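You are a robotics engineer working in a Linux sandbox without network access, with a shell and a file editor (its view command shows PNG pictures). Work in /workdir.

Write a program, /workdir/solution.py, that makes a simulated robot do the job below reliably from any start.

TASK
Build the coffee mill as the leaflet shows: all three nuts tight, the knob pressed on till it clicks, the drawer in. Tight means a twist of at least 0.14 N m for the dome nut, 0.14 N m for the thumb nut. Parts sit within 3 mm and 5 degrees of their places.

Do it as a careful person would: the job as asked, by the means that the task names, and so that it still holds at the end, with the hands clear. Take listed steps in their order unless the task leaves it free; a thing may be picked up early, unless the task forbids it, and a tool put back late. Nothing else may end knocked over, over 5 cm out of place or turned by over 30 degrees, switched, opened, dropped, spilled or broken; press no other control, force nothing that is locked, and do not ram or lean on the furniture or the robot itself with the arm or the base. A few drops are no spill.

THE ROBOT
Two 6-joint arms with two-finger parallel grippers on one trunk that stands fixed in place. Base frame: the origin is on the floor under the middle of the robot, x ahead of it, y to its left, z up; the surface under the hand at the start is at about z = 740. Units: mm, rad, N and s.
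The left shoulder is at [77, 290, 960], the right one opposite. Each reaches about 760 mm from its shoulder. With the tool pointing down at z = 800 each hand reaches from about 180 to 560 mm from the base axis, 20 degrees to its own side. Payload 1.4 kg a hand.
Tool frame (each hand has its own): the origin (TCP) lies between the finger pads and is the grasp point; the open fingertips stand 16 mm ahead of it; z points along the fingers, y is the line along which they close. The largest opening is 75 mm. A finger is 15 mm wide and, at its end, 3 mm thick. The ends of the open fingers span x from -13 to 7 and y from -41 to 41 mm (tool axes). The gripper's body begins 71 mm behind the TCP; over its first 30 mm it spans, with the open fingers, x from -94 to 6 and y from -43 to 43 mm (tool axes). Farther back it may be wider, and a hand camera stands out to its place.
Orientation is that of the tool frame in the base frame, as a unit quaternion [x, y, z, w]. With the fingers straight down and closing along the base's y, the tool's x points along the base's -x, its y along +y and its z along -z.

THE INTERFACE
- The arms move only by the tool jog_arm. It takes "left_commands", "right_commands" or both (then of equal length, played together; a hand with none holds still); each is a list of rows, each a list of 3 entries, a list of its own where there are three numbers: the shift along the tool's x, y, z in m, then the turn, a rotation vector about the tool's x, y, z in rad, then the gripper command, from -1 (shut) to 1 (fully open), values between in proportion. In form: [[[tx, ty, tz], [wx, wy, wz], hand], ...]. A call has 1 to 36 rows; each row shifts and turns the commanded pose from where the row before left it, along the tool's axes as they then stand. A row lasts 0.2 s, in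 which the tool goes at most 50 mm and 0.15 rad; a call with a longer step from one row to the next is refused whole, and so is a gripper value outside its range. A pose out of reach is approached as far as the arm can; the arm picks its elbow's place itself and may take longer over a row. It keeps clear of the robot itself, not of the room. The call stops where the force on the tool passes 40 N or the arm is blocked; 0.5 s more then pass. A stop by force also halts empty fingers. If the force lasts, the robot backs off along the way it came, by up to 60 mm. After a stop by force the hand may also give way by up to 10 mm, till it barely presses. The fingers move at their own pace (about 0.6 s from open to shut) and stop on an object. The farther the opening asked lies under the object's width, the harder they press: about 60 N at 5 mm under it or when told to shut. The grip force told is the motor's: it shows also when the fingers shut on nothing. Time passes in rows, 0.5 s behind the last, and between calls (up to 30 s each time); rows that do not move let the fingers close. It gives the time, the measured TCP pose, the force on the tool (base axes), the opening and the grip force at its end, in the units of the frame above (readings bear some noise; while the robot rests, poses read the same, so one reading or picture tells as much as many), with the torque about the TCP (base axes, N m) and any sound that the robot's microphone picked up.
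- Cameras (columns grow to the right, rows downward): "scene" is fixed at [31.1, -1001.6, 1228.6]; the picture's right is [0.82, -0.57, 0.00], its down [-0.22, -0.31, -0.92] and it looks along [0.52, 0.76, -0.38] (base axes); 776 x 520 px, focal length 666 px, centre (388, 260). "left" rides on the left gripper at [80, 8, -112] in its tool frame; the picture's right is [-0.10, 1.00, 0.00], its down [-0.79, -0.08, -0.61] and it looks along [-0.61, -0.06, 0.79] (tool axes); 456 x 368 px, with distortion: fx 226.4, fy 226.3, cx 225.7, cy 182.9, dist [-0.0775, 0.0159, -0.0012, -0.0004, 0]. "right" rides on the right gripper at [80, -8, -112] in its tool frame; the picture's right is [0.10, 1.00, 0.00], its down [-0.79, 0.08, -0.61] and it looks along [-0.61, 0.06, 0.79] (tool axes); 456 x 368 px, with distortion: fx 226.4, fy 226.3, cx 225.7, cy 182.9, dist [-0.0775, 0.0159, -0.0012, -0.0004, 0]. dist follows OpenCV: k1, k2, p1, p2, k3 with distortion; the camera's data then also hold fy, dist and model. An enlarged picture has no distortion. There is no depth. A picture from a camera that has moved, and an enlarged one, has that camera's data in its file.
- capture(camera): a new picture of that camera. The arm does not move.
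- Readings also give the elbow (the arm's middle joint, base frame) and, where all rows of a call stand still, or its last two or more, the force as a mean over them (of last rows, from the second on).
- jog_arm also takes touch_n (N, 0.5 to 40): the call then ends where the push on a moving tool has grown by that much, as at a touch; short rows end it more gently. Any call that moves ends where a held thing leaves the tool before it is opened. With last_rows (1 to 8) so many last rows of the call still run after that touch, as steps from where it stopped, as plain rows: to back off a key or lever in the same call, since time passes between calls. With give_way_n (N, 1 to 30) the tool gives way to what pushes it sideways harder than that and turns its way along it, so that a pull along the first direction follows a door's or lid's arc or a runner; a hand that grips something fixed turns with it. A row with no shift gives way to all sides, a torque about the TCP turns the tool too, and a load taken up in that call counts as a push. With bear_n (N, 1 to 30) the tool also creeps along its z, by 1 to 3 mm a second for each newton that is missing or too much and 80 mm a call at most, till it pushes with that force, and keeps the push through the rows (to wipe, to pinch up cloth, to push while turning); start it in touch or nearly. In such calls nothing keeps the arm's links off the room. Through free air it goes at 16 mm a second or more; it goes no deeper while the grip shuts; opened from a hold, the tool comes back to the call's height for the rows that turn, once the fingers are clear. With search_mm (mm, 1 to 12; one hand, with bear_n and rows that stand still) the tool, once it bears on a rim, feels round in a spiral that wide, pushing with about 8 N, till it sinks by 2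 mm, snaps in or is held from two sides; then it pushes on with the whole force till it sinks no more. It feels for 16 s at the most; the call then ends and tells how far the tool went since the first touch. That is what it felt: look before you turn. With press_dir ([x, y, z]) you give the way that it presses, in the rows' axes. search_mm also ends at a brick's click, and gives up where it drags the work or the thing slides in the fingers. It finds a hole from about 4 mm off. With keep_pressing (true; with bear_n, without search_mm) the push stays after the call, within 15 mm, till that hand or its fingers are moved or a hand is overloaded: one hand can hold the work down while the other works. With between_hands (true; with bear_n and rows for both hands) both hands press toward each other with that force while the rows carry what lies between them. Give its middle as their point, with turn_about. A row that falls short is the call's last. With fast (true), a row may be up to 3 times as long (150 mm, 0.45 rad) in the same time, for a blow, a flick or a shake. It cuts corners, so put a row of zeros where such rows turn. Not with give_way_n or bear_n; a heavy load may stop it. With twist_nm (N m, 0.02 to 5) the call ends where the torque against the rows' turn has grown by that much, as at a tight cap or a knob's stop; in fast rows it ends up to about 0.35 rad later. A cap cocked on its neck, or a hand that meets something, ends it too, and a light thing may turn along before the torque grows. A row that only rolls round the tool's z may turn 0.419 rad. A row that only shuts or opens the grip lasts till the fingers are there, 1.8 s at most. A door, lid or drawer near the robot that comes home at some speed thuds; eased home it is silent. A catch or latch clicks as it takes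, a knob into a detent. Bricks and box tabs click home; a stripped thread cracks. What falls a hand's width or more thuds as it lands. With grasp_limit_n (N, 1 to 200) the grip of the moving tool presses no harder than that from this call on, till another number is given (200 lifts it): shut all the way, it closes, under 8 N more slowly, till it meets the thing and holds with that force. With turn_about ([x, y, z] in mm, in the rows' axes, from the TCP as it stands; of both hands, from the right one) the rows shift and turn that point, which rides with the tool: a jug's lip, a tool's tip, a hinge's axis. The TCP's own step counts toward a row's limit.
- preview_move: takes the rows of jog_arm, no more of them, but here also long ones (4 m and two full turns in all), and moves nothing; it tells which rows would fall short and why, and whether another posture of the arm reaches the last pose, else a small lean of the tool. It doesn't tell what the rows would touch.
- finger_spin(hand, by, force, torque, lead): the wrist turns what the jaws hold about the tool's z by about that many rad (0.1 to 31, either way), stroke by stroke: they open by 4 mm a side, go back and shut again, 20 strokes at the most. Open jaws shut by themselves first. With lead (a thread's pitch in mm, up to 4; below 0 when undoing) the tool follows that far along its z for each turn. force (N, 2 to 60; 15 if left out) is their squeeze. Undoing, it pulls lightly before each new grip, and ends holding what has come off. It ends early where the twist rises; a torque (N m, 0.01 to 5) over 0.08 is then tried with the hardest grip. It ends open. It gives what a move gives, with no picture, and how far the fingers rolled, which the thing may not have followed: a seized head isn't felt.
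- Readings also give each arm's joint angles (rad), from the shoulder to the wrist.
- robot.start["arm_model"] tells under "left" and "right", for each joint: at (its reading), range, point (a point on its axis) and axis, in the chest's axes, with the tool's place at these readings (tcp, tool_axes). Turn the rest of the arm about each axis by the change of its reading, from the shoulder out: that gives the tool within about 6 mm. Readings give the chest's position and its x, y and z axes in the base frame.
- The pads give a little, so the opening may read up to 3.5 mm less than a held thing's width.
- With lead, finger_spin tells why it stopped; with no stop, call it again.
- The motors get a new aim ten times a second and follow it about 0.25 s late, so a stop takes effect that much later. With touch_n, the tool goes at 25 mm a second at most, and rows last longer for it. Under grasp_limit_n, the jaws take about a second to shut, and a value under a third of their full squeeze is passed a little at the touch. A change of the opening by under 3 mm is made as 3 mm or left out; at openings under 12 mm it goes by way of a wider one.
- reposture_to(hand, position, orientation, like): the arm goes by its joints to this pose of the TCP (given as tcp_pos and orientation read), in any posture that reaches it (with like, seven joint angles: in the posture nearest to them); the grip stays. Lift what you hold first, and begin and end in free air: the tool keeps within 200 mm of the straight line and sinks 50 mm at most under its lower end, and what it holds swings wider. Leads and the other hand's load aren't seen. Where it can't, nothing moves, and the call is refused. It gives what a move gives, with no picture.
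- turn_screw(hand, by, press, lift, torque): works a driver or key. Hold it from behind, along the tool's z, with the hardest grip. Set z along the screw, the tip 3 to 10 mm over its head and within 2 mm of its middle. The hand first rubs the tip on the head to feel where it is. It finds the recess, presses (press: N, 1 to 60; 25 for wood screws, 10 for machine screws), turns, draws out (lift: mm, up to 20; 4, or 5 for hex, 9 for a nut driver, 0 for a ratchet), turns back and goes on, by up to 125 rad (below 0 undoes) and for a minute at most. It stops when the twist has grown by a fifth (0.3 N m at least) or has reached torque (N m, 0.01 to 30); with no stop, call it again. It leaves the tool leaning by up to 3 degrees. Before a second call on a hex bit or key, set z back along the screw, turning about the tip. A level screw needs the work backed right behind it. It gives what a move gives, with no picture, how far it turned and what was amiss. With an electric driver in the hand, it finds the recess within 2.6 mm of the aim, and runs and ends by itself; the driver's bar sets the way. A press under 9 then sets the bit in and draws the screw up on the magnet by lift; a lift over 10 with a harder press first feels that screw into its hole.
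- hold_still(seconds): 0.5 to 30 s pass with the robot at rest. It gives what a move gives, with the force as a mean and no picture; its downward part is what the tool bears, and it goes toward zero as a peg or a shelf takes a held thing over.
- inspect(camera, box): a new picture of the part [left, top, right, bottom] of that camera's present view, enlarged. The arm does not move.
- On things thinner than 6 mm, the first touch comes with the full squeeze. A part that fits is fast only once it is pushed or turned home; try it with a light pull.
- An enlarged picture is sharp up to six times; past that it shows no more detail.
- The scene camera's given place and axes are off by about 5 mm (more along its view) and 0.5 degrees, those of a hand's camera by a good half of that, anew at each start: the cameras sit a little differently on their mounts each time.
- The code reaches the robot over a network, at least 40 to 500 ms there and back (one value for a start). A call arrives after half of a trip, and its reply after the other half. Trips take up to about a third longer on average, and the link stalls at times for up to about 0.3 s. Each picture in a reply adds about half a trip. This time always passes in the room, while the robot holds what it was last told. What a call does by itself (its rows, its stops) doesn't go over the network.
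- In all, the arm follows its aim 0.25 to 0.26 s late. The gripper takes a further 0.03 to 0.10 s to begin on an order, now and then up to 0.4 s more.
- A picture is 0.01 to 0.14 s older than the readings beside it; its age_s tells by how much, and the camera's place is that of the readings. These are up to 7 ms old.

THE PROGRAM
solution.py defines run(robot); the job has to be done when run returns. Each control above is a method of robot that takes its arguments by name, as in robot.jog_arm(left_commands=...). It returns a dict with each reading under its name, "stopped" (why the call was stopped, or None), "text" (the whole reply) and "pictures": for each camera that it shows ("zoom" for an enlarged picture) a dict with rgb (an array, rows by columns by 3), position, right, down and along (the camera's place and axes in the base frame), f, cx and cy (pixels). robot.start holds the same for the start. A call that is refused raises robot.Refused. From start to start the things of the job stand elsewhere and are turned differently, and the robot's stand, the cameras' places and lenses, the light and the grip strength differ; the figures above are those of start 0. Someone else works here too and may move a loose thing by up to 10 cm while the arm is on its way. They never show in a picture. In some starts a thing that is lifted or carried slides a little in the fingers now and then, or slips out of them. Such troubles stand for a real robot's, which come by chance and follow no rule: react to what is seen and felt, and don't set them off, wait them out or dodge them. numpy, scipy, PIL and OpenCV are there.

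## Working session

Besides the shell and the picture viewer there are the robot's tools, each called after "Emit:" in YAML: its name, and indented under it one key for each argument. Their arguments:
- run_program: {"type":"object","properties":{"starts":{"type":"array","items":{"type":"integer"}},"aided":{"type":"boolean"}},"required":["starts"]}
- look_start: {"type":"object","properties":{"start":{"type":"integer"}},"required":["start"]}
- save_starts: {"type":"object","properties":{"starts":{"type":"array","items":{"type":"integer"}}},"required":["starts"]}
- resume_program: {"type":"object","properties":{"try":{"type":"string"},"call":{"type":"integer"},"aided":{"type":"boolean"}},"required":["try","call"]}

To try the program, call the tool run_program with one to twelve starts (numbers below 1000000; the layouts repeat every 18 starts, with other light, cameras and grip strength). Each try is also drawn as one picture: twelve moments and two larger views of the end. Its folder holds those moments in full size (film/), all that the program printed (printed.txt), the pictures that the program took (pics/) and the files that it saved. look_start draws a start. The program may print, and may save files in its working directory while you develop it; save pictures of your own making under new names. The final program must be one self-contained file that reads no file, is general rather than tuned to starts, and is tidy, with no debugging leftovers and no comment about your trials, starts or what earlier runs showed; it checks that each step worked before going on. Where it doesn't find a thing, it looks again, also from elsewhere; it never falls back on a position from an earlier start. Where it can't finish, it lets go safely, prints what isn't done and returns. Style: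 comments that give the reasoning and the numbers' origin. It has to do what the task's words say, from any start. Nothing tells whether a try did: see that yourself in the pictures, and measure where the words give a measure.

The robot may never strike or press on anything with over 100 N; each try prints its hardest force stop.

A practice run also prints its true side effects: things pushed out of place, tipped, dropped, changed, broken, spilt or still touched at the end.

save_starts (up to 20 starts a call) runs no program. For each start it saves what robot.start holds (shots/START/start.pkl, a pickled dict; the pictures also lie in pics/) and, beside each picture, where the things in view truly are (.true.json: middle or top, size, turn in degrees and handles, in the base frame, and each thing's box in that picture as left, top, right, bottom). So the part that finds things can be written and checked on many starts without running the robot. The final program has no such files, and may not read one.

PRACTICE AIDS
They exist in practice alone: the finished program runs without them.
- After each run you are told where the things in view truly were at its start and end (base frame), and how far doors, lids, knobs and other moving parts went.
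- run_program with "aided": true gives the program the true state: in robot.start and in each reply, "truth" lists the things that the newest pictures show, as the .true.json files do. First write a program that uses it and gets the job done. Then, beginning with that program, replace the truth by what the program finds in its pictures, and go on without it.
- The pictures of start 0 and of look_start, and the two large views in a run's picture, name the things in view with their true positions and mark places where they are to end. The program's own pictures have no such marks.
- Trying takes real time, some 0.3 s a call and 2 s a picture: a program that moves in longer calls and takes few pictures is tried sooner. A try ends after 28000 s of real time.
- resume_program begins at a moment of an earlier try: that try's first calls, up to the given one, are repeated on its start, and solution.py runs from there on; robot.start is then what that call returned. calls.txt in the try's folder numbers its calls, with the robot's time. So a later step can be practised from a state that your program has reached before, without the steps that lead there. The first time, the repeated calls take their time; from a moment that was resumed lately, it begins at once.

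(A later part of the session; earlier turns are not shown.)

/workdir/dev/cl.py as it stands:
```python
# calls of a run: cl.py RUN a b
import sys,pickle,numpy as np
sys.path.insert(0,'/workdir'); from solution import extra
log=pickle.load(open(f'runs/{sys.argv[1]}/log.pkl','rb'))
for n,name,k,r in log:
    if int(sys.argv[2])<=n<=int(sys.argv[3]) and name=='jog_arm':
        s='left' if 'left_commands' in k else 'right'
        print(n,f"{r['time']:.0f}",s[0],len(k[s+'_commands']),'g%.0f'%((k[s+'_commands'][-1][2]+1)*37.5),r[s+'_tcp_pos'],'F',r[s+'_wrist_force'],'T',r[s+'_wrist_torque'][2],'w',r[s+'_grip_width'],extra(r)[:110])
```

```bash
cd /workdir; cat src/74_nuts.py src/76_top.py
```

```text
    # The nuts

    def free_turn(self, nut, seat):
        """The first and last heading of the longest stroke that the left hand can give a nut."""
        arm, grasp = self.left, GRASPS[nut.name][0]
        hand, solids = gripper(LOOSE, True), self.bench.solids([nut], arm)
        if self.right.held is None:     # then it will make way
            solids.pop()

        def free(yaw):
            tools = [upright(*seat[:3, 3] + rise * EZ, yaw) @ grasp.T for rise in (2, 7)]
            return all(arm.reaches(T) and min(hand.gap(T, *solid) for solid in solids) > 2 for T in tools)

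        outward = np.arctan2(*(seat[:3, 3] - arm.chain.base)[1::-1])
        runs = [list(run) for fits, run in groupby(outward + np.radians(range(120, -121, -5)), free) if fits]
        run = max(runs, key=len, default=[])
        if len(run) < 10:
            raise Trouble(f"there is no room to turn the {nut.name}")
        return run[0], run[-1]

    def stroke(self, nut, seat, last, step):
        """Grip the nut and turn it on to the heading last; gives whether it met resistance.

        Its height is reckoned from the turns, which is surer than a picture from one side."""
        arm = self.left
        centre, yaw = nut.T[:3, 3], yaw_of(arm.T @ arm.hold)
        start = upright(*centre, yaw) @ inv(arm.hold)
        path = arm.arc_to(start, centre, -clockwise(yaw, last), step, PITCH)
        commands = arm.led(path)
        # The joints' friction is taken up first, or it would pass for the nut's resistance.
        arm.opening = 0
        arm.play([arm.angles(start, 0.0) + 0.8 * (commands[0] - path[0])] * 3, False)
        if not NUT_WIDTHS[0] < arm.width < NUT_WIDTHS[1]:
            raise Trouble(f"the fingers have missed the {nut.name}")
        stopped = arm.play([*commands, commands[-1]], False, fast=True, twist_nm=0.12)
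        turned = clockwise(yaw, yaw_of(arm.T @ arm.hold))
        nut.T = upright(*centre[:2], max(centre[2] - PITCH * turned / (2 * np.pi), seat[2, 3]), yaw - turned)
        self.note("stroke", arm, nut.T @ inv(arm.hold), arm.torque, np.degrees(turned))
        return stopped is not None

    def turn_back(self, nut, first, step):
        arm = self.left
        arm.opening = LOOSE
        arm.play([arm.q] * 2, False)
        arm.follow(arm.arc_to(nut.T @ inv(arm.hold), nut.T[:3, 3], clockwise(first, yaw_of(nut.T), 1.5), step), fast=True)
        nut.T = upright(*nut.T[:3, 3], first)
        self.note("back", arm, nut.T @ inv(arm.hold))

    def tighten(self, nut, last):
        """Turn on by degrees until the wrist feels the twist; False if the nut turns freely after all."""
        arm, free = self.left, 0
        while clockwise(yaw_of(nut.T), last) > 0.05 and free < 4:
            before = arm.angles(nut.T @ inv(arm.hold), 0.0)
            # Once the nut is hard down, the twist grows by 4 N m for each radian of the command.
            nut.T = nut.T @ pose(R=rot(-EZ * np.clip((1.3 * TIGHT - arm.torque[2]) / 4, 0.03, 0.08)))
            q = arm.angles(nut.T @ inv(arm.hold), 0.0)
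            arm.play([q + arm.band * np.clip((q - before) / 0.002, -1, 1)] * 2, False)
            self.note("twist", arm, nut.T @ inv(arm.hold), arm.torque)
            if arm.torque[2] > TIGHT:
                return True
            free += arm.torque[2] < 0.13
        return False

    def caught(self):
        """Whether the thread holds the nut against a light tug aside."""
        arm, start = self.left, self.left.T
        tug = 9 * start[:3, 1] + 3 * EZ
        self.slide(arm, shifted(start, tug), 30, free=False)
        self.note("tug", arm, start)
        return (arm.T - start)[:3, 3] @ unit(tug) < 4.5

    def start_nut(self, seat, clear):
        """Set the held nut on the tip of its thread, which is so long, and turn it till it catches."""
        arm, nut = self.left, self.left.held
        first, last = self.free_turn(nut, seat)
        for k in range(6):
            aim = upright(*seat[:3, 3] + 0.8 * np.sqrt(k) * heading(2.4 * k), first - 0.05)
            arm.follow(arm.arc_to(arm.T, nut.T[:3, 3], clockwise(first - 0.05, yaw_of(nut.T), 1.5), 0.12))
            self.line_up(aim, clear)
            arm.creep(self.over(aim, clear - 0.5), arm.hold[:3, 3])
            self.note("on tip", arm, self.over(aim, clear))
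            # Under a light push, and stirred a little, its chamfer finds the tip.
            tool = arm.T
            arm.bear(-3)
            arm.follow([arm.angles(shifted(tool, 1.2 * heading(angle) * (angle < 6.5)), 0.0)
                        for angle in np.arange(0, 8, 0.7)], free=False)
            self.carry(arm)
            self.note("wiggled", arm, self.over(aim, clear))
            nut.T, arm.held = shifted(aim, (clear - 1.2) * EZ), None
            self.fitted(nut)
            self.stroke(nut, seat, last, 0.12)
            arm.bear(0)
            if self.caught():
                return
            nut.seat, arm.held = None, nut
            self.rise(arm, 10)
        raise Trouble(f"the {nut.name} does not catch its thread")

    def run_down(self, nut, seat):
        """Screw on a nut that has caught its thread; the left hand is round it."""
        arm = self.left
        arm.hold = inv(GRASPS[nut.name][0].T)
        first, last = self.free_turn(nut, seat)
        self.note("range", np.degrees([first, last]))
        for count in range(int(9 * 2 * np.pi / (first - last))):    # the longest thread takes seven turns
            self.turn_back(nut, first, 0.25 if count else 0.12)
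            if count % 4 == 0:
                self.eyes.look(arm)
            arm.settle(nut.T @ inv(arm.hold), 2.5, (0, 0, TIP), 0.035)
            for _ in range(3):
                met = clockwise(yaw_of(nut.T), last) > 0.4 and self.stroke(nut, seat, last, 0.25)
                self.fitted(nut)
                if met and self.tighten(nut, last):
                    return
        raise Trouble(f"the {nut.name} does not get tight")

    def find_nut(self, nut, seat, watcher):
        """See how high a nut stands on its thread."""
        starts = [nut.T] + [upright(*seat[:3, 3] + rise * EZ) for rise in (0, 3, 6)]
        views = self.two_views(watcher, np.vstack([apply(T, nut.shape.knots) for T in starts]))
        if self.refit(nut, views, np.eye(6)[:, :3] * [0.5, 0.5, 2], 3, starts=starts) < SEEN:
            self.miss(nut)
        self.note("nut", inv(seat) @ nut.T)
        self.fitted(nut)

    def return_to_nut(self, nut):
        """Bring the open left hand round a nut that is on its thread."""
        arm, grasp = self.left, GRASPS[nut.name][0]
        nut.T = upright(*nut.T[:3, 3], np.mean(self.free_turn(nut, nut.T)))
        arm.opening = LOOSE
        self.go(arm, shifted(nut.T @ grasp.T, 25 * EZ))
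        self.eyes.look(arm)
        arm.settle(shifted(nut.T @ grasp.T, 20 * EZ), 2.5)
        self.slide(arm, nut.T @ grasp.T, 25)

    def leave_nut(self, nut, seat, watcher):
        """The seat is given on the box, which the last twist may have shifted."""
        arm, box = self.left, self.part("box")
        arm.opening = LOOSE
        arm.play([arm.q] * 3, False)
        self.rise(arm, 35)
        self.find_mill(watcher)
        self.find_nut(nut, box.T @ seat, watcher)
        nut.home = (nut.seat - seat)[2, 3] < 2.2
        if not nut.home:
            raise Trouble(f"the {nut.name} is not down on its seat")

    def set_thumb_nut(self, stud):
        box, seat = self.part("box"), pose((*stud, SEATS["thumb nut"]))
        for nut in self.bench.named("thumb nut"):
            if nut.seat is not None and norm((nut.seat - seat)[:2, 3]) < 8:
                watcher = self.look_over(nut.middle + 50 * EZ, False)
                self.find_nut(nut, box.T @ seat, watcher)
                goal = upright(*nut.T[:2, 3], TABLE + SEATS["thumb nut"])
                self.return_to_nut(nut)
                break
        else:
            nut, clear = self.part("thumb nut"), STUD_TOP - SEATS["thumb nut"]
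            start = self.free_turn(nut, box.T @ seat)[0] - yaw_of(box.T)
            seats = np.array([seat @ upright(0, 0, 0, start - less) for less in (0.1, 0.3)])
            # From 20 mm over the stud, the hand's own camera still sees it under the nut.
            goal, watcher = self.bring(nut, seats, clear + 18, GRASPS["thumb nut"][:1])
            tip = Thing("stud", box.T @ pose((*stud, 0)))
            self.refit(tip, self.measure(watcher, apply(tip.T, tip.shape.knots)),
                       np.eye(6)[:, :3] * [1.5, 1.5, 0.3], 3, box)
            goal = shifted(goal, (tip.T - goal)[:3, 3] * [1, 1, 0])
            self.start_nut(goal, clear)
        self.run_down(nut, goal)
        self.leave_nut(nut, seat, watcher)

    # The crank, its nut and its knob

    def find_square(self):
        """The turn from the box's x to the nearest flat of the spindle's square."""
        spindle, box = self.part("spindle"), self.part("box")
        watcher = self.look_over(self.spindle_tip())
        views = self.two_views(watcher, [self.spindle_tip(), self.spindle_tip() - 15 * EZ])
        square = Thing("square", upright(*self.spindle_tip(views)[:2], spindle.T[2, 3]))
        self.refit(square, views, np.diag([0.6, 0.6, 0.4, 0, 0, 0.05]), 1, spindle,
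                   [square.T @ turn for turn in turns(72)[:18]])
        return wrap(yaw_of(square.T) - yaw_of(box.T), np.pi / 2)

    def crank_error(self):
        """The turn that would bring the crank to where the leaflet shows it."""
        return wrap(yaw_of(self.part("box").T) - yaw_of(self.part("crank").T))

    def swing_crank(self):
        """With the left hand on the crank's nut or knob."""
        arm, crank, angle = self.left, self.part("crank"), self.crank_error()
        if abs(angle) > 0.03:
            grip = inv(arm.T) @ crank.T
            arm.follow(arm.arc_to(arm.T, crank.T[:3, 3], angle, 0.05), free=False)
            crank.T = upright(*crank.T[:3, 3], yaw_of(arm.T @ grip))
            self.fitted(crank)
            self.carry(arm)
            self.note("swung", arm, arm.T, np.degrees([angle, wrap(yaw_of(self.part("box").T) - yaw_of(crank.T))]))

    def set_crank(self, name):
        """On the flat that points it at the right arm, which has to hold it for the nut."""
        box = self.part("box")
        towards = np.arctan2(*(self.right.chain.base - box.T[:3, 3])[1::-1]) + 0.2 - yaw_of(box.T)
        yaw = towards + wrap(self.find_square() - towards, np.pi / 2)
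        _, in_line, watcher = self.over_spindle(name, seats_of(name, 1, yaw))
        clear = SPINDLE_TOP - SEATS[name]
        self.set_home(in_line, watcher, clear + 10, clear, clear - 4, turn=0.015, twist=0.06)

    def hold_crank(self):
        """The right hand takes the crank's pin, from the side so as to stay under the left one,
        and lifts the crank level."""
        arm, crank = self.right, self.part("crank")
        level = upright(*self.spindle_tip()[:2], TABLE + SEATS["crank"] - 1, yaw_of(crank.T))
        ways = [(sum(costs), grasp) for grasp in STEADY for costs in [
            [cost for T in (crank.T, level) for cost, _ in self.bench.holds(
                arm, crank, T[None], [grasp], -40 * (T @ grasp.T)[:3, 2]).values()] + [2 * grasp.cost]]
                if len(costs) == 3]
        if not ways:
            raise Trouble("the crank cannot be held")
        arm.grasp = min(ways, key=lambda way: way[0])[1]
        arm.opening, tool = arm.grasp.opening, crank.T @ arm.grasp.T
        self.note("steady", STEADY.index(arm.grasp), len(ways))
        self.go(arm, shifted(tool, -40 * tool[:3, 2]))
        self.eyes.look(arm)
        self.slide(arm, shifted(tool, 4 * tool[:3, 2]), 30)
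        arm.settle(shifted(tool, 4 * tool[:3, 2]), 2.5, turn=0.04)
        self.grip(arm, 0)
        self.note("shut", arm, tool)
        arm.held, arm.hold = crank, inv(arm.T) @ crank.T
        if arm.width < 2:
            raise Trouble("the right hand has missed the crank")
        self.slide(arm, level @ inv(arm.hold), 20, free=False)
        self.note("level", arm, level @ inv(arm.hold))

    def let_go_of_crank(self):
        arm = self.right
        arm.play([arm.q], False)
        self.release(arm)
        self.slide(arm, shifted(arm.T, -50 * arm.T[:3, 2]))

    def set_dome_nut(self):
        nut, box, name = self.part("dome nut"), self.part("box"), "dome nut"
        if nut.seat is None:
            outward = np.arctan2(*(box.T[:3, 3] - self.left.chain.base)[1::-1])
            seats = seats_of(name, 1, outward + 0.3 - yaw_of(box.T))
            _, in_line, watcher = self.over_spindle(name, seats, GRASPS[name][:1])
            self.find_crank(watcher)
            self.hold_crank()
            self.start_nut(in_line, SPINDLE_TOP - SEATS[name])
        else:
            watcher = self.look_over(nut.middle)
            self.find_nut(nut, upright(*self.spindle_tip()[:2], TABLE + SEATS[name]), watcher)
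            in_line = upright(*nut.T[:2, 3], TABLE + SEATS[name])
            self.find_crank(watcher)
            self.hold_crank()
            self.return_to_nut(nut)
        self.run_down(nut, in_line)
        self.let_go_of_crank()
        self.park(self.right)
        # By its tight nut the crank is turned on to where the leaflet shows it.
        self.turn_back(nut, np.mean(self.free_turn(nut, in_line)) - self.crank_error() / 2, 0.25)
        self.grip(self.left, 0)
        self.swing_crank()
        self.left.opening = LOOSE
        self.left.play([self.left.q] * 3, False)
        self.rise(self.left, 35)
        watcher = self.look_over(nut.middle)
        self.find_nut(nut, box.T @ pose(SEATS[name] * EZ), watcher)
        self.find_crank(watcher)
        # A crank that still hangs is not clamped.
        nut.home = nut.seat[2, 3] < SEATS[name] + 2.2 and tilt_of(self.part("crank").T) < np.radians(3)
        if not nut.home:
            raise Trouble("the dome nut is not down on the crank")

    def find_crank(self, watcher):
        """Until its nut is on, the crank hangs down by up to a quarter of a radian; and it may have swung round."""
        crank = self.part("crank")
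        level = upright(*self.spindle_tip()[:2], TABLE + SEATS["crank"], yaw_of(crank.T))
        droops = [pose(15 * droop * EZ, rot(droop * EY)) for droop in (0, 0.12, 0.24)]
        for count in (1, 90):
            poses = [level @ turn @ droop for turn in turns(count) for droop in droops]
            views = self.two_views(watcher, np.vstack([apply(T, crank.shape.knots) for T in poses]))
            poses.sort(key=lambda T: -agreement(crank.shape, T, views, grain=3).item())
            if self.refit(crank, views, np.diag([1, 1, 1, 0.05, 0.05, 0.1]), 8, starts=poses[:5]) > 0.42:
                return self.fitted(crank)
        self.miss(crank)

    def set_knob(self, name):
        crank = self.part("crank")
        seat = pose((*PIN, SEATS[name] - SEATS["crank"]))
        goal, watcher = self.bring(self.part(name), crank.seat @ seat @ turns(24), PIN_LENGTH + 12)
        self.find_crank(watcher)
        self.measure(watcher)
        self.set_home(upright(*(crank.T @ seat)[:3, 3], yaw_of(goal)), watcher, 30, PIN_LENGTH, 6)

    def press_knob(self):
        """Take the knob from above and press it home."""
        arm, knob, crank = self.left, self.part("knob"), self.part("crank")
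        if not knob.home:
            self.see_to("knob", self.set_knob)
        outward = np.arctan2(*(knob.middle - arm.chain.base)[1::-1])
        knob.T = upright(*knob.T[:3, 3], outward)
        knob.home, knob.fallen = self.clicked, False
        if not self.take(arm, knob, PRESS, 27 * EZ):
            raise Trouble("the knob was missed")
        arm.load_point = apply(arm.hold, (0, 0, 28))
        for force in (12, 20, 28, 36, 45):
            if not self.clicked:
                knob.home = self.clicked = arm.push(force)
                self.carry(arm)
                self.note("push", arm, knob.T @ PRESS.T, force, (inv(crank.T) @ knob.T)[:3, 3])
        if not self.clicked:
            raise Trouble("the knob does not click")
        self.swing_crank()
        self.release(arm)
        self.rise(arm, 38)
        self.fitted(knob)
        watcher = self.look_over(crank.middle + 35 * EZ)
        self.find_crank(watcher)
        self.note("crank", np.degrees(self.crank_error()))
        knob.T = crank.T @ pose((*PIN, SEATS["knob"] - SEATS["crank"]))
        self.fitted(knob)
        if abs(self.crank_error()) > np.radians(3.5):
            raise Trouble("the crank does not point as in the leaflet")

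    # The drawer

    def pulled_out(self, distance, rise=0.0):
        """The drawer's pose when it stands out of the box by so much."""
        return self.part("box").T @ pose((0, -69.8 - distance, FLOOR + rise))

    def set_drawer(self):
        """Into its opening, which leaves 1.4 mm to each side and 3 mm above, as far as the hand can go."""
        arm, drawer, box = self.left, self.part("drawer"), self.part("box")

        def tool(distance, rise=1.5):
            return self.pulled_out(distance, rise) @ inv(arm.hold)

        if drawer.seat is not None:
            return self.find_drawer(self.look_over(self.pulled_out(100, 90)[:3, 3], False))
        self.fetch(drawer, self.pulled_out(38, 2)[None], -95 * box.T[:3, 1], [arm], GRASPS["drawer"][:16])
        self.go(arm, tool(DEPTH + (30 if arm.reaches(tool(DEPTH + 30, 25)) else 18), 25))
        watcher = self.watch(arm, self.pulled_out(30, 50)[:3, 3], [drawer])
        for radius in (3, 6, 9):
            self.find_mill(watcher)
            self.measure(watcher)
            self.slide(arm, tool(DEPTH + 10, 3), 40, free=False)
            self.measure(watcher)
            end, (across, inwards, _) = apply(arm.hold, (0, DEPTH, 0)), box.T[:3, :3].T
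            arm.settle(tool(DEPTH + 5), 0.7, end, 0.012)
            self.note("before", arm, tool(DEPTH + 5))
            if not arm.creep(tool(DEPTH - 5), end, 0.02, inwards):
                self.note("stuck", arm, tool(DEPTH - 5))
                arm.follow([arm.angles(shifted(tool(DEPTH - 9), radius * (angle < 7) * (
                    across * np.cos(angle) + EZ * np.sin(angle) / 2)), 0.0)
                            for angle in np.arange(0, 8, 0.7)], free=False)
            self.note("drawer", arm, tool(DEPTH - 5))
            if (arm.T - tool(DEPTH))[:3, 3] @ inwards > 3:
                break
            self.slide(arm, tool(DEPTH + 15, 4), 30, free=False)
        else:
            raise Trouble("the drawer does not go in")
        for distance in (90, 64, 38):
            self.slide(arm, tool(distance), 25, free=False)
            self.note("drawer", arm, tool(distance))
            if norm((arm.T - tool(distance))[:3, 3]) > 14:
                self.slide(arm, tool(DEPTH + 20, 3), 25, free=False)
                raise Trouble("the drawer jams")
        self.release(arm)
        drawer.T = self.pulled_out(-(inv(self.pulled_out(0)) @ drawer.T)[1, 3])
        self.fitted(drawer)
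        self.rise(arm, 45)
        self.find_drawer(watcher)

    def find_drawer(self, watcher):
        drawer, box = self.part("drawer"), self.part("box")
        along = np.c_[np.r_[10 * box.T[:3, 1], 0, 0, 0], np.diag([1.5, 1.5, 0.5, 0, 0, 0.015])]
        self.refit(drawer, self.two_views(watcher, apply(drawer.T, block(56, (-30, 0), (0, 41)))), along, 6)
        self.fitted(drawer)
        self.note("drawer at", drawer.seat)

    def shut_drawer(self):
        arm, drawer, box = self.left, self.part("drawer"), self.part("box")
        inwards = box.T[:3, 1]
        R = hand_axes(yaw_of(box.T) + np.pi / 2, np.radians(40))
        face = apply(drawer.T, (0, -28, 21.5))
        way = -69.8 - drawer.seat[1, 3]
        tool = pose(face - R @ (-3, 0, TIP), R)
        arm.opening = 0
        self.go(arm, shifted(tool, -15 * inwards))
        self.eyes.look(arm)
        arm.settle(shifted(tool, -10 * inwards), 2)
        self.slide(arm, shifted(tool, (way - 6) * inwards), 25, free=False)
        self.note("pushed", arm, shifted(tool, way * inwards))
        self.slide(arm, shifted(tool, (way + 5) * inwards), 8, free=False)
        self.note("pushed", arm, shifted(tool, way * inwards))
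        drawer.seat[1, 3] += (arm.T - tool)[:3, 3] @ inwards
        self.slide(arm, shifted(arm.T, -30 * inwards + 30 * EZ), free=False)
        self.look_over(self.pulled_out(100, 60)[:3, 3], False)      # from above, its depth shows
        self.find_drawer(None)
        drawer.home = drawer.seat[1, 3] > -69.8 - 2
        if not drawer.home:
            raise Trouble("the drawer is not shut")
```

View /workdir/runs/047_start74/film.png

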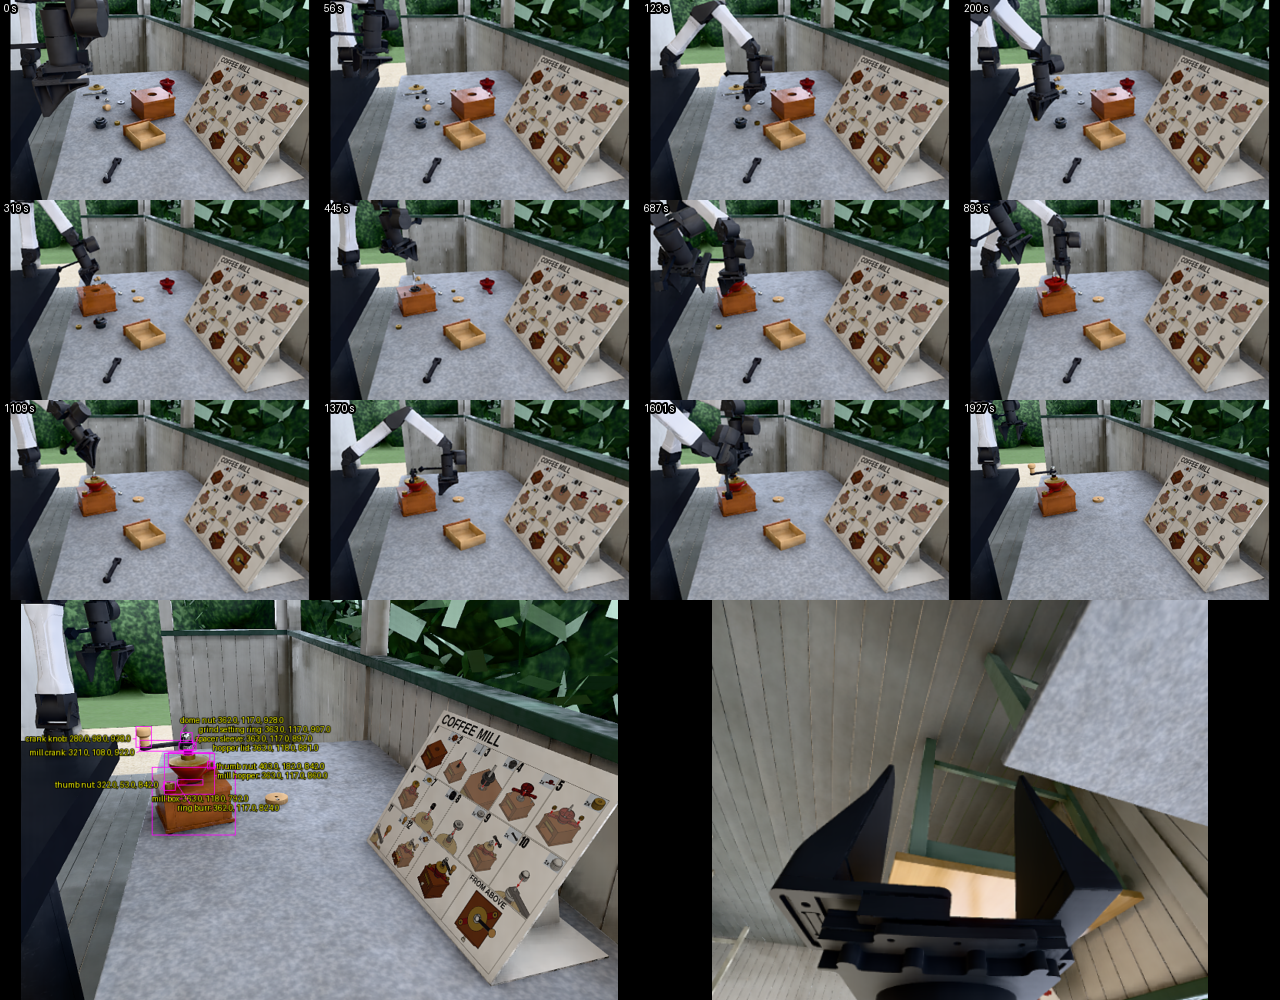

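```bash
cd /workdir; ls runs/047_start74 runs/047_start74/film; cat runs/047_start74/printed.txt | head; sed -n '/checkpoint knob/,$p' runs/047_start74/out.txt | cut -c1-200; echo; grep -n -B32 -m1 TROUBLE runs/047_start76/out.txt | cut -c1-220
```

```text
runs/047_start74:
calls.txt
ck_0162_box.pkl
ck_0235_spindle.pkl
ck_0273_ring_burr.pkl
ck_0346_hopper.pkl
ck_0477_first_thumb_nut.pkl
ck_0614_second_thumb_nut.pkl
ck_0664_lid.pkl
ck_0741_sleeve.pkl
ck_0801_setting_ring.pkl
ck_0886_crank.pkl
ck_1077_dome_nut.pkl
ck_1155_knob.pkl
ck_1228_drawer.pkl
ck_1242_closing_of_the_drawer.pkl
film
film.png
log.pkl
out.txt
pics
printed.txt
snaps
solution.py
start.pkl

runs/047_start74/film:
00_0s.png
01_56s.png
02_123s.png
03_200s.png
04_319s.png
05_445s.png
06_687s.png
07_893s.png
08_1109s.png
09_1370s.png
10_1601s.png
11_1927s.png
== checkpoint knob: call 1155 t=1777.6 cpu=151
[1155 1778s] plan drawer 17 4 relay (np.float64(1.91), 'right', 20, array([ 519.6 , -139.26,  740.  , -160.24,    0.  ]), '->', array([360., -76., 740., 180.,   0.])) cpu 152
[1159 1788s] refit drawer 0.54 [-0.14  0.15  0.    0.    0.    0.07] at [ 519.47 -139.11  740.   -160.17    0.  ] snap 190
[1169 1800s] shut right [-0.57 -0.6  -1.03  0.38 -0.14 -0.18] F [-1.5 -0.7  1.3] w 3.3 stops so far: 1, the hardest at 40 N
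[1171 1803s] lifted right [-1.99 -0.72 -5.7  -0.2   0.55  0.03] F [ 0.   0.8 -0.8] w 3.3 stops so far: 1, the hardest at 40 N
[1175 1812s] down right [-1.9  -2.81  0.51 -0.57  0.18 -0.17] F [-0.7  0.2  3.9] w 3.3 stops so far: 1, the hardest at 40 N
[1179 1816s] refit drawer 0.67 [-0.21  0.4   0.    0.    0.   -0.12] at [ 357.65  -78.82  740.   -179.94    0.  ] snap 191
[1179 1816s] plan drawer 28 4 direct (np.float64(1.1), 'left', 4, array([ 357.65,  -78.82,  740.  , -179.94,    0.  ]), '->', array([ 342.12,  223.37,  754.5 , -166.97,    0.  ])) cpu 154
[1183 1829s] refit drawer 0.55 [ 0.51 -0.13  0.    0.    0.    0.06] at [ 358.16  -78.95  740.   -179.88    0.  ] snap 192
[1188 1837s] shut left [-0.51  0.1   0.2  -0.01  0.32  0.13] F [0.7 0.2 0.8] w 11.4 stops so far: 1, the hardest at 40 N
[1190 1840s] lifted left [-1.53  1.46 -6.15  0.73  0.7   0.05] F [-1.3  0.7 -1.7] w 11.4 stops so far: 1, the hardest at 40 N
[1195 1864s] located [True, True]
[1197 1864s] refit box 0.6 [-0.01 -0.12  0.    0.    0.   -0.05] at [ 366.41  118.23  740.   -167.03    0.  ] snap 193
[1199 1864s] located [True, True]
[1201 1864s] refit drawer 0.64 [-0.96 -0.24 -1.11  0.34  0.28  0.05] at [ 313.28  329.6   776.64 -166.83    1.5 ] snap 195
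[1201 1864s] refit drawer 0.64 [-0.02  0.    0.02  0.01  0.01  0.01] at [ 313.26  329.61  776.66 -166.82    1.51] snap 197
[1204 1868s] located [True, True]
[1206 1868s] refit drawer 0.63 [ 0.46 -0.33 -0.8  -0.31 -0.07 -0.18] at [ 318.9   310.08  752.45 -166.71    0.85] snap 199
[1206 1868s] refit drawer 0.63 [ 0.01 -0.01 -0.01 -0.01  0.   -0.01] at [ 318.91  310.07  752.44 -166.72    0.86] snap 201
[1207 1870s] before left [-0.66  0.16 -0.37 -0.1   0.12  0.1 ] F [-0.4  0.6 -2. ] w 11.4 stops so far: 1, the hardest at 40 N
[1217 1880s] drawer left [-0.22  0.8  -1.98 -0.81 -0.14  0.13] F [-0.2  0.  -0.4] w 11.4 stops so far: 1, the hardest at 40 N
[1218 1882s] drawer left [-0.5   0.93 -1.13 -0.21  0.38  0.42] F [-0.1  0.3 -0.9] w 11.1 stops so far: 1, the hardest at 40 N
[1219 1885s] drawer left [-0.05  0.51 -0.6  -0.13  0.16  0.29] F [-0.2 -0.7 -1.2] w 11.1 stops so far: 1, the hardest at 40 N
[1220 1887s] drawer left [ 0.26  0.38  0.15 -0.17 -0.    0.07] F [ 0.   0.5 -0.4] w 11.1 stops so far: 1, the hardest at 40 N
[1225 1891s] located [True, True]
[1227 1891s] refit drawer 0.57 [ 0.23  0.69 -0.27  0.    0.    0.41] at [ 342.37  224.27  752.23 -166.61    0.  ] snap 203
[1227 1891s] drawer at [  -0.38 -108.73   12.23    0.41    0.  ]
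== checkpoint drawer: call 1228 t=1893.0 cpu=163
[1234 1909s] pushed left [-3.35  7.51 -0.37 -0.07  0.6   0.5 ] F [-0.5  0.2  0.1] w 0.0 stops so far: 1, the hardest at 40 N
[1235 1912s] pushed left [-1.09  3.   -1.88  1.54  0.71  0.99] F [0.  2.9 0.8] w 0.0 stops so far: 1, the hardest at 40 N
[1238 1918s] located [True]
[1239 1918s] refit box 0.66 [0.29 0.73 0.   0.   0.   0.38] at [ 366.7   118.96  740.   -166.65    0.  ] snap 205
[1240 1918s] located [True]
[1241 1918s] refit drawer 0.43 [ 1.07 -3.91  0.29  0.    0.   -0.4 ] at [ 351.28  186.13  752.52 -166.63    0.  ] snap 206
[1241 1918s] drawer at [ -0.52 -68.91  12.52   0.01   0.  ]
== checkpoint closing of the drawer: call 1242 t=1919.9 cpu=164
== end 1926.5

1-[52 78s] stock
2-[52 78s] site [ 374.48  146.57  740.   -161.      0.  ] ['thumb nut', 'sleeve', 'setting ring']
3-[52 78s] plan sleeve 8 0 relay (np.float64(0.86), 'left', 0, array([288.08, 194.65, 740.  , -29.93,   0.  ]), '->', array([330., 570., 740.,  45.,   0.])) cpu 53
4-[55 115s] refit sleeve 0.86 [-0.22  0.11  0.    0.    0.   -0.49] at [287.86 194.76 740.   -30.42   0.  ] snap 1
5-[60 123s] shut left [-0.02  0.7  -0.44  0.16  0.23  0.13] F [0.9 0.5 1. ] w 16.2 
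6-[62 126s] lifted left [ 2.19 -1.45  0.68 -0.16 -0.4  -0.02] F [-0.2 -0.7 -0.5] w 16.2 
7-[67 139s] down left [ 2.84  0.23  2.89  0.26 -0.55 -0.2 ] F [-2.2 -1.   0.4] w 16.2 
8-[71 143s] refit sleeve 0.69 [ 0.33 -0.16  0.    0.    0.    0.11] at [333.37 570.19 740.    44.98   0.  ] snap 2
9-[71 143s] plan setting ring 7 0 relay (np.float64(0.87), 'left', 0, array([359.14, 269.87, 740.  ,   0.43,   0.  ]), '->', array([390., 480., 740.,  30.,   0.])) cpu 55
10-[74 147s] refit setting ring 0.72 [-0.1   0.01  0.    0.    0.    0.7 ] at [359.04 269.87 740.     1.13   0.  ] snap 3
11-[82 158s] shut left [ 0.21 -0.06  0.25  0.03 -0.28  0.06] F [-0.5 -0.6  0.3] w 30.9 
12-[84 161s] lifted left [ 1.57 -0.29  0.73 -0.05 -0.28 -0.04] F [ 0.2  0.8 -1.1] w 30.9 
13-[88 170s] down left [ 2.16  0.98  1.88  0.23 -0.21 -0.2 ] F [ 0.6 -0.7 -0.4] w 30.9 
14-[92 175s] refit setting ring 0.68 [-0.38 -0.2   0.    0.    0.    0.05] at [391.68 481.01 740.    29.99   0.  ] snap 4
15-[92 175s] plan thumb nut 10 0 relay (np.float64(0.95), 'left', 0, array([449.8 ,  45.75, 740.  , -89.41,   0.  ]), '->', array([480., 300., 740.,   0.,   0.])) cpu 56
16-[95 181s] refit thumb nut 0.86 [-0.07  0.09  0.    0.    0.   -1.19] at [449.73  45.84 740.   -90.59   0.  ] snap 5
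17-[99 189s] shut left [ 0.    0.95 -0.73  0.14  0.27  0.06] F [-1.2  0.9 -0.4] w 19.3 
18-[101 192s] lifted left [-0.31  0.31 -6.48  0.44  0.58 -0.04] F [ 1.8 -0.4 -1.5] w 19.3 
19-[106 207s] down left [-1.59  0.46 -0.17  0.09  0.57 -0.07] F [-0.6  0.5  1.9] w 19.3 
20-[110 211s] refit thumb nut 0.57 [ 0.67  0.47  0.    0.    0.   -0.17] at [478.89 301.05 740.    -0.23   0.  ] snap 6
21-[113 216s] refit box 0.7 [ 0.11 -0.39  0.    0.    0.    0.15] at [600.57 111.   740.    64.67   0.  ] snap 7
22-[120 226s] shut left [-0.33 -1.39  0.81 -0.34  0.03 -0.17] F [ 0.4  0.1 -0.1] w 52.1 
23-[124 243s] hauled left [ 5.49  0.33 10.81  0.44 -1.43 -1.69] F [ 0.2  0.3 -1. ] w 51.9  None
24-[125 245s] hauled left [ 1.49  2.37 10.08  1.02 -1.6   0.31] F [ 0.5 -1.   1.8] w 51.9 
25-[131 252s] refit box 0.2 [ 5.39 -6.51  0.    0.    0.   -5.64] at [384.65 144.22 740.   158.5    0.  ] snap 8
26:[131 252s] !! TROUBLE the box is not where it should be @ set_box>haul>find_again>miss | 
```

View /workdir/runs/047_start76/film.png

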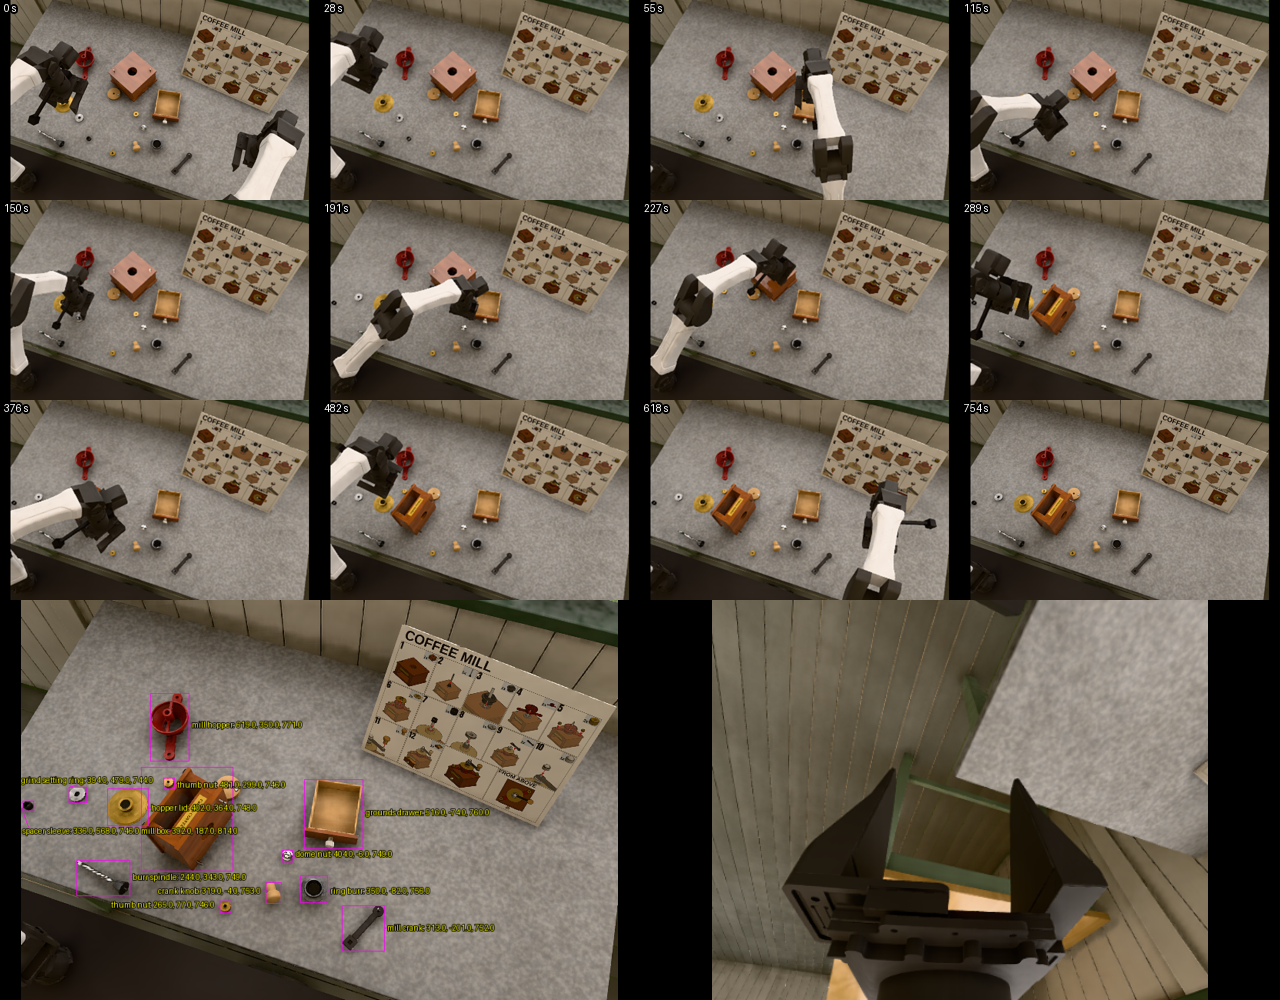

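```bash
cd /workdir; sed -n '27,40p' runs/047_start76/out.txt | cut -c1-200; ls runs/047_start76/snaps | head -20; python dev/cl.py 047_start76 118 132 | cut -c1-250; cat src/26_parts.py
```

```text
[181 336s] stock box MISSING
[181 336s] !! TROUBLE the box was not found @ set_box>part | 
[230 434s] stock box MISSING
[230 434s] !! TROUBLE the box was not found @ set_box>part | 
[279 535s] stock box MISSING
[279 535s] !! TROUBLE the box was not found @ set_box>part | 
[328 632s] stock box MISSING
[328 632s] !! TROUBLE the box was not found @ set_box>part | 
[377 733s] stock box MISSING
[377 733s] !! TROUBLE the box was not found @ set_box>part | 
!! GAVE UP box
== end 754.3
001_sleeve.jpg
002_sleeve.jpg
003_setting_ring.jpg
004_setting_ring.jpg
005_thumb_nut.jpg
006_thumb_nut.jpg
007_box.jpg
008_box.jpg
118 223 l 2 g72 [579.0, 71.4, 835.9] F [0.5, -0.6, 0.7] T -0.03 w 72.2 
119 224 l 2 g72 [578.8, 71.4, 834.9] F [-1.7, 0.9, -1.2] T -0.04 w 72.2 
120 226 l 3 g0 [578.4, 70.1, 835.1] F [0.4, 0.1, -0.1] T -0.06 w 52.1 
121 227 l 1 g0 [578.9, 70.6, 835.4] F [0.7, -1.5, -1.8] T 0.02 w 52.1 
122 228 l 1 g0 [578.9, 70.8, 835.5] F [-2.6, 0.6, -4.5] T 0.01 w 52.1 
123 235 l 36 g0 [390.1, 91.8, 842.5] F [-1.6, 0.5, -0.9] T -0.23 w 51.9 
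124 243 l 34 g0 [425.0, 130.5, 846.3] F [0.2, 0.3, -1.0] T -0.14 w 51.9 
125 245 l 8 g0 [420.8, 132.1, 845.7] F [0.5, -1.0, 1.8] T -0.1 w 51.9 
126 246 l 1 g0 [421.3, 132.3, 846.2] F [1.4, -1.2, -2.2] T 0.06 w 51.9 
127 247 l 1 g0 [421.6, 132.6, 845.9] F [2.8, -0.8, -1.7] T -0.11 w 51.9 
128 248 l 1 g0 [421.5, 132.2, 845.8] F [0.9, -0.4, -0.6] T -0.05 w 51.9 
129 249 l 3 g72 [421.8, 131.9, 846.0] F [0.5, -1.3, -0.6] T 0.05 w 72.0 
130 252 l 9 g72 [421.4, 130.6, 915.4] F [0.9, -0.7, -0.5] T -0.01 w 72.0 
132 253 r 4 g75 [130.1, -552.2, 1008.4] F [-0.4, 0.8, -0.2] T 0.0 w 75.0 


# ---------------------------------------------------------------------------------------------
# The mill's parts and the gripper. All sizes were measured in enlarged pictures, in mm. A part's
# origin is at its foot and on its axis, and its z points up as in the finished mill.
# ---------------------------------------------------------------------------------------------

TOP = 88.0                          # of the box; its drawer opens towards -y
FLOOR = 12.5                        # of the drawer's opening
DEPTH = 116.0                       # of the drawer, behind its panel
STUDS = [(54.2, 54.2), (-54.2, -54.2)]
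EARS = [(76.7, 0), (-76.7, 0)]          # the holes in the hopper's arms
PIN = (85, 0)                       # on the crank, for the knob
FORWARD = rot(EX * np.pi / 2).T     # lays a turned body along -y

SHAPES = {
    "box": Shape(("brown", block(74, 74, (3.2, FLOOR))), ("brown", block(69.8, 69.8, (FLOOR, 78.5))),
                 ("brown", block(73, 73, (78.5, TOP))),
                 *[("steel", rod(3, TOP, 104, at)) for at in STUDS],
                 lines=[circle(20, TOP), rectangle(51.2, [-69.8], (FLOOR + 0.1, 51)),
                        rectangle(40.5, [-69.8], (55.4, 72.8))]),
    "spindle": Shape(("dark", rod(3, 0, 7.2)), ("dark", turned((14.7, 7.2), (7, 31.3))),
                     ("steel", rod(4.9, 31.3, 120.6)), ("steel", rod(4.3, 120.6, 128.5)),
                     ("steel", turned((2.9, 128.5), (2.9, 133.7), (2.1, 134.5)))),
    "ring burr": Shape(("dark", rod(19.2, 0, 20.8)), ("dark", rod(27, 20.8, 23.8)),
                       ("dark", turned((19.6, 23.8), (19.6, 31.5), (18.6, 33))),
                       lines=[circle(16, 33), circle(16.3, 0)]),
    "hopper": Shape(("red", rod(26, 4, 14)), ("red", turned((26, 14), (42.6, 36), (42.6, 44.6))),
                    ("red", rod(10.1, 32.5, 63)), ("red", block(70, 10, (2, 7))),
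                    *[("red", rod(11.8, 0, 8, at)) for at in EARS],
                    lines=[circle(39.6, 44.6), circle(5.5, 63),
                           *[circle(3.7, 8, at) for at in EARS]]),
    "thumb nut": Shape(("brass", rod(10.9, 0.8, 11)), lines=[circle(10.5, 12), circle(3.4, 12)]),
    "lid": Shape(("brass", rod(44.1, 0, 1.7)), ("brass", rod(15.5, 5.7, 16)),
                 lines=[circle(10.6, 16)]),
    "sleeve": Shape(("black", rod(8.9, 0, 12)), lines=[circle(5.8, 11.8)]),
    "setting ring": Shape(("steel", rod(17.2, 0.7, 7.3)), lines=[circle(16.6, 8), circle(5.65, 7.3)]),
    "crank": Shape(("black", block(10.9, 10.9, (0, 7.8))), ("black", block((10.9, 77), 6, (1, 7.2))),
                   ("black", rod(10.6, 0, 8.2, PIN)), ("steel", rod(2.9, 8.2, 24, PIN)),
                   lines=[rectangle(3.9, 3.9, [7.8])]),
    "dome nut": Shape(("steel", rod(10.9, 0.8, 9.6)), ("steel", turned((9, 11), (6.6, 16), (1, 18)))),
    "knob": Shape(("wood", rod(9.1, 0, 18)),
                  ("wood", turned((9.1, 18), (15, 23), (15, 33.5), (13, 36.5), (6.5, 39)))),
    "drawer": Shape(("wood", block(49.4, (0, DEPTH), (0, 35.2))), ("brown", block(55.2, (-8, 0), (1.2, 41))),
                    ("steel", rod(8.8, 18, 28, (0, 21.5)) @ FORWARD),
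                    ("steel", rod(5, 8, 18, (0, 21.5)) @ FORWARD),
                    lines=[rectangle(45.8, (3.6, DEPTH - 3.6), [35.2])]),
    "stand": Shape(("wood", rod(28, 0, 12)), lines=[circle(4, 12)]),
    # Details of the box and of the spindle that are measured by themselves.
    "front": Shape(("brass", block(40.5, (-71, -70.8), (55.4, 72.8))),
                   lines=[rectangle(51.2, [-70.8], (FLOOR + 1, 51))]),
    "studs": Shape(*[("steel", rod(3, TOP + 1, 104, at)) for at in STUDS]),
    "stud": Shape(("steel", rod(2.9, 96.5, 104))),
    "square": Shape(("steel", np.vstack([block(3.6, 3.6, (120.6, 126)), block(3, 3, [128.5])])),
                    ("steel", turned((2.9, 128.5), (2.9, 133.7), (2.1, 134.5)))),
}

# The robot's platform, its post and the columns of its arms, in the base frame.
TRUNK = Shape(("black", block((-200, 170), 430, (790, 865))), ("black", rod(70, 865, 1600, (-47, 0))),
              *[("black", rod(60, 865, 1010, (60, y))) for y in (300, -300)])
TIP = 16.0                          # the fingertips stand so far ahead of the TCP


@lru_cache(maxsize=None)
def gripper(opening, whole=False):
    """The hand in its tool frame, whole with the camera. The fingers are triangles that widen away from the camera."""
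    inner = opening / 2
    levels = [block((back, 6), (inner, inner + thick), [z]) for back, thick, z in
              [(-6, 3, TIP), (-31, 8, -12), (-58, 15, -33), (-96, 21, -47), (-96, 24, -71)]]
    fingers = [np.vstack(levels[k:k + 2]) * [1, side, 1] for k in range(4) for side in (1, -1)]
    body = [block((-96, 7), 46, (-95, -60)), block((-78, -10), 34, (-210, -95))]
    camera = [block((68, 102), 24, (-140, -98)), block((-10, 68), 20, (-140, -120))]
    return Shape(*[("black", corners) for corners in fingers + body + whole * camera])


def fingertips(opening):
    """The fingers' ends exactly as the hand camera sees them; only their outer edges count."""
    end = np.vstack([block(5.75, (0.05, 2.9), [15.5]), block((-27.5, 5.75), [0.05], [-12.5]),
                     [[5.75, 7.9, -12.5], [-27.5, 5.9, -12.5]]]) + [0, opening / 2, 0]
    shape = Shape(("black", end), ("black", end * [1, -1, 1]))
    real = np.any(shape.ends[..., 2] > 0, 1)
    shape.ends, shape.sides, shape.sharp = shape.ends[real], shape.sides[real], ~real[real]
    return shape
```

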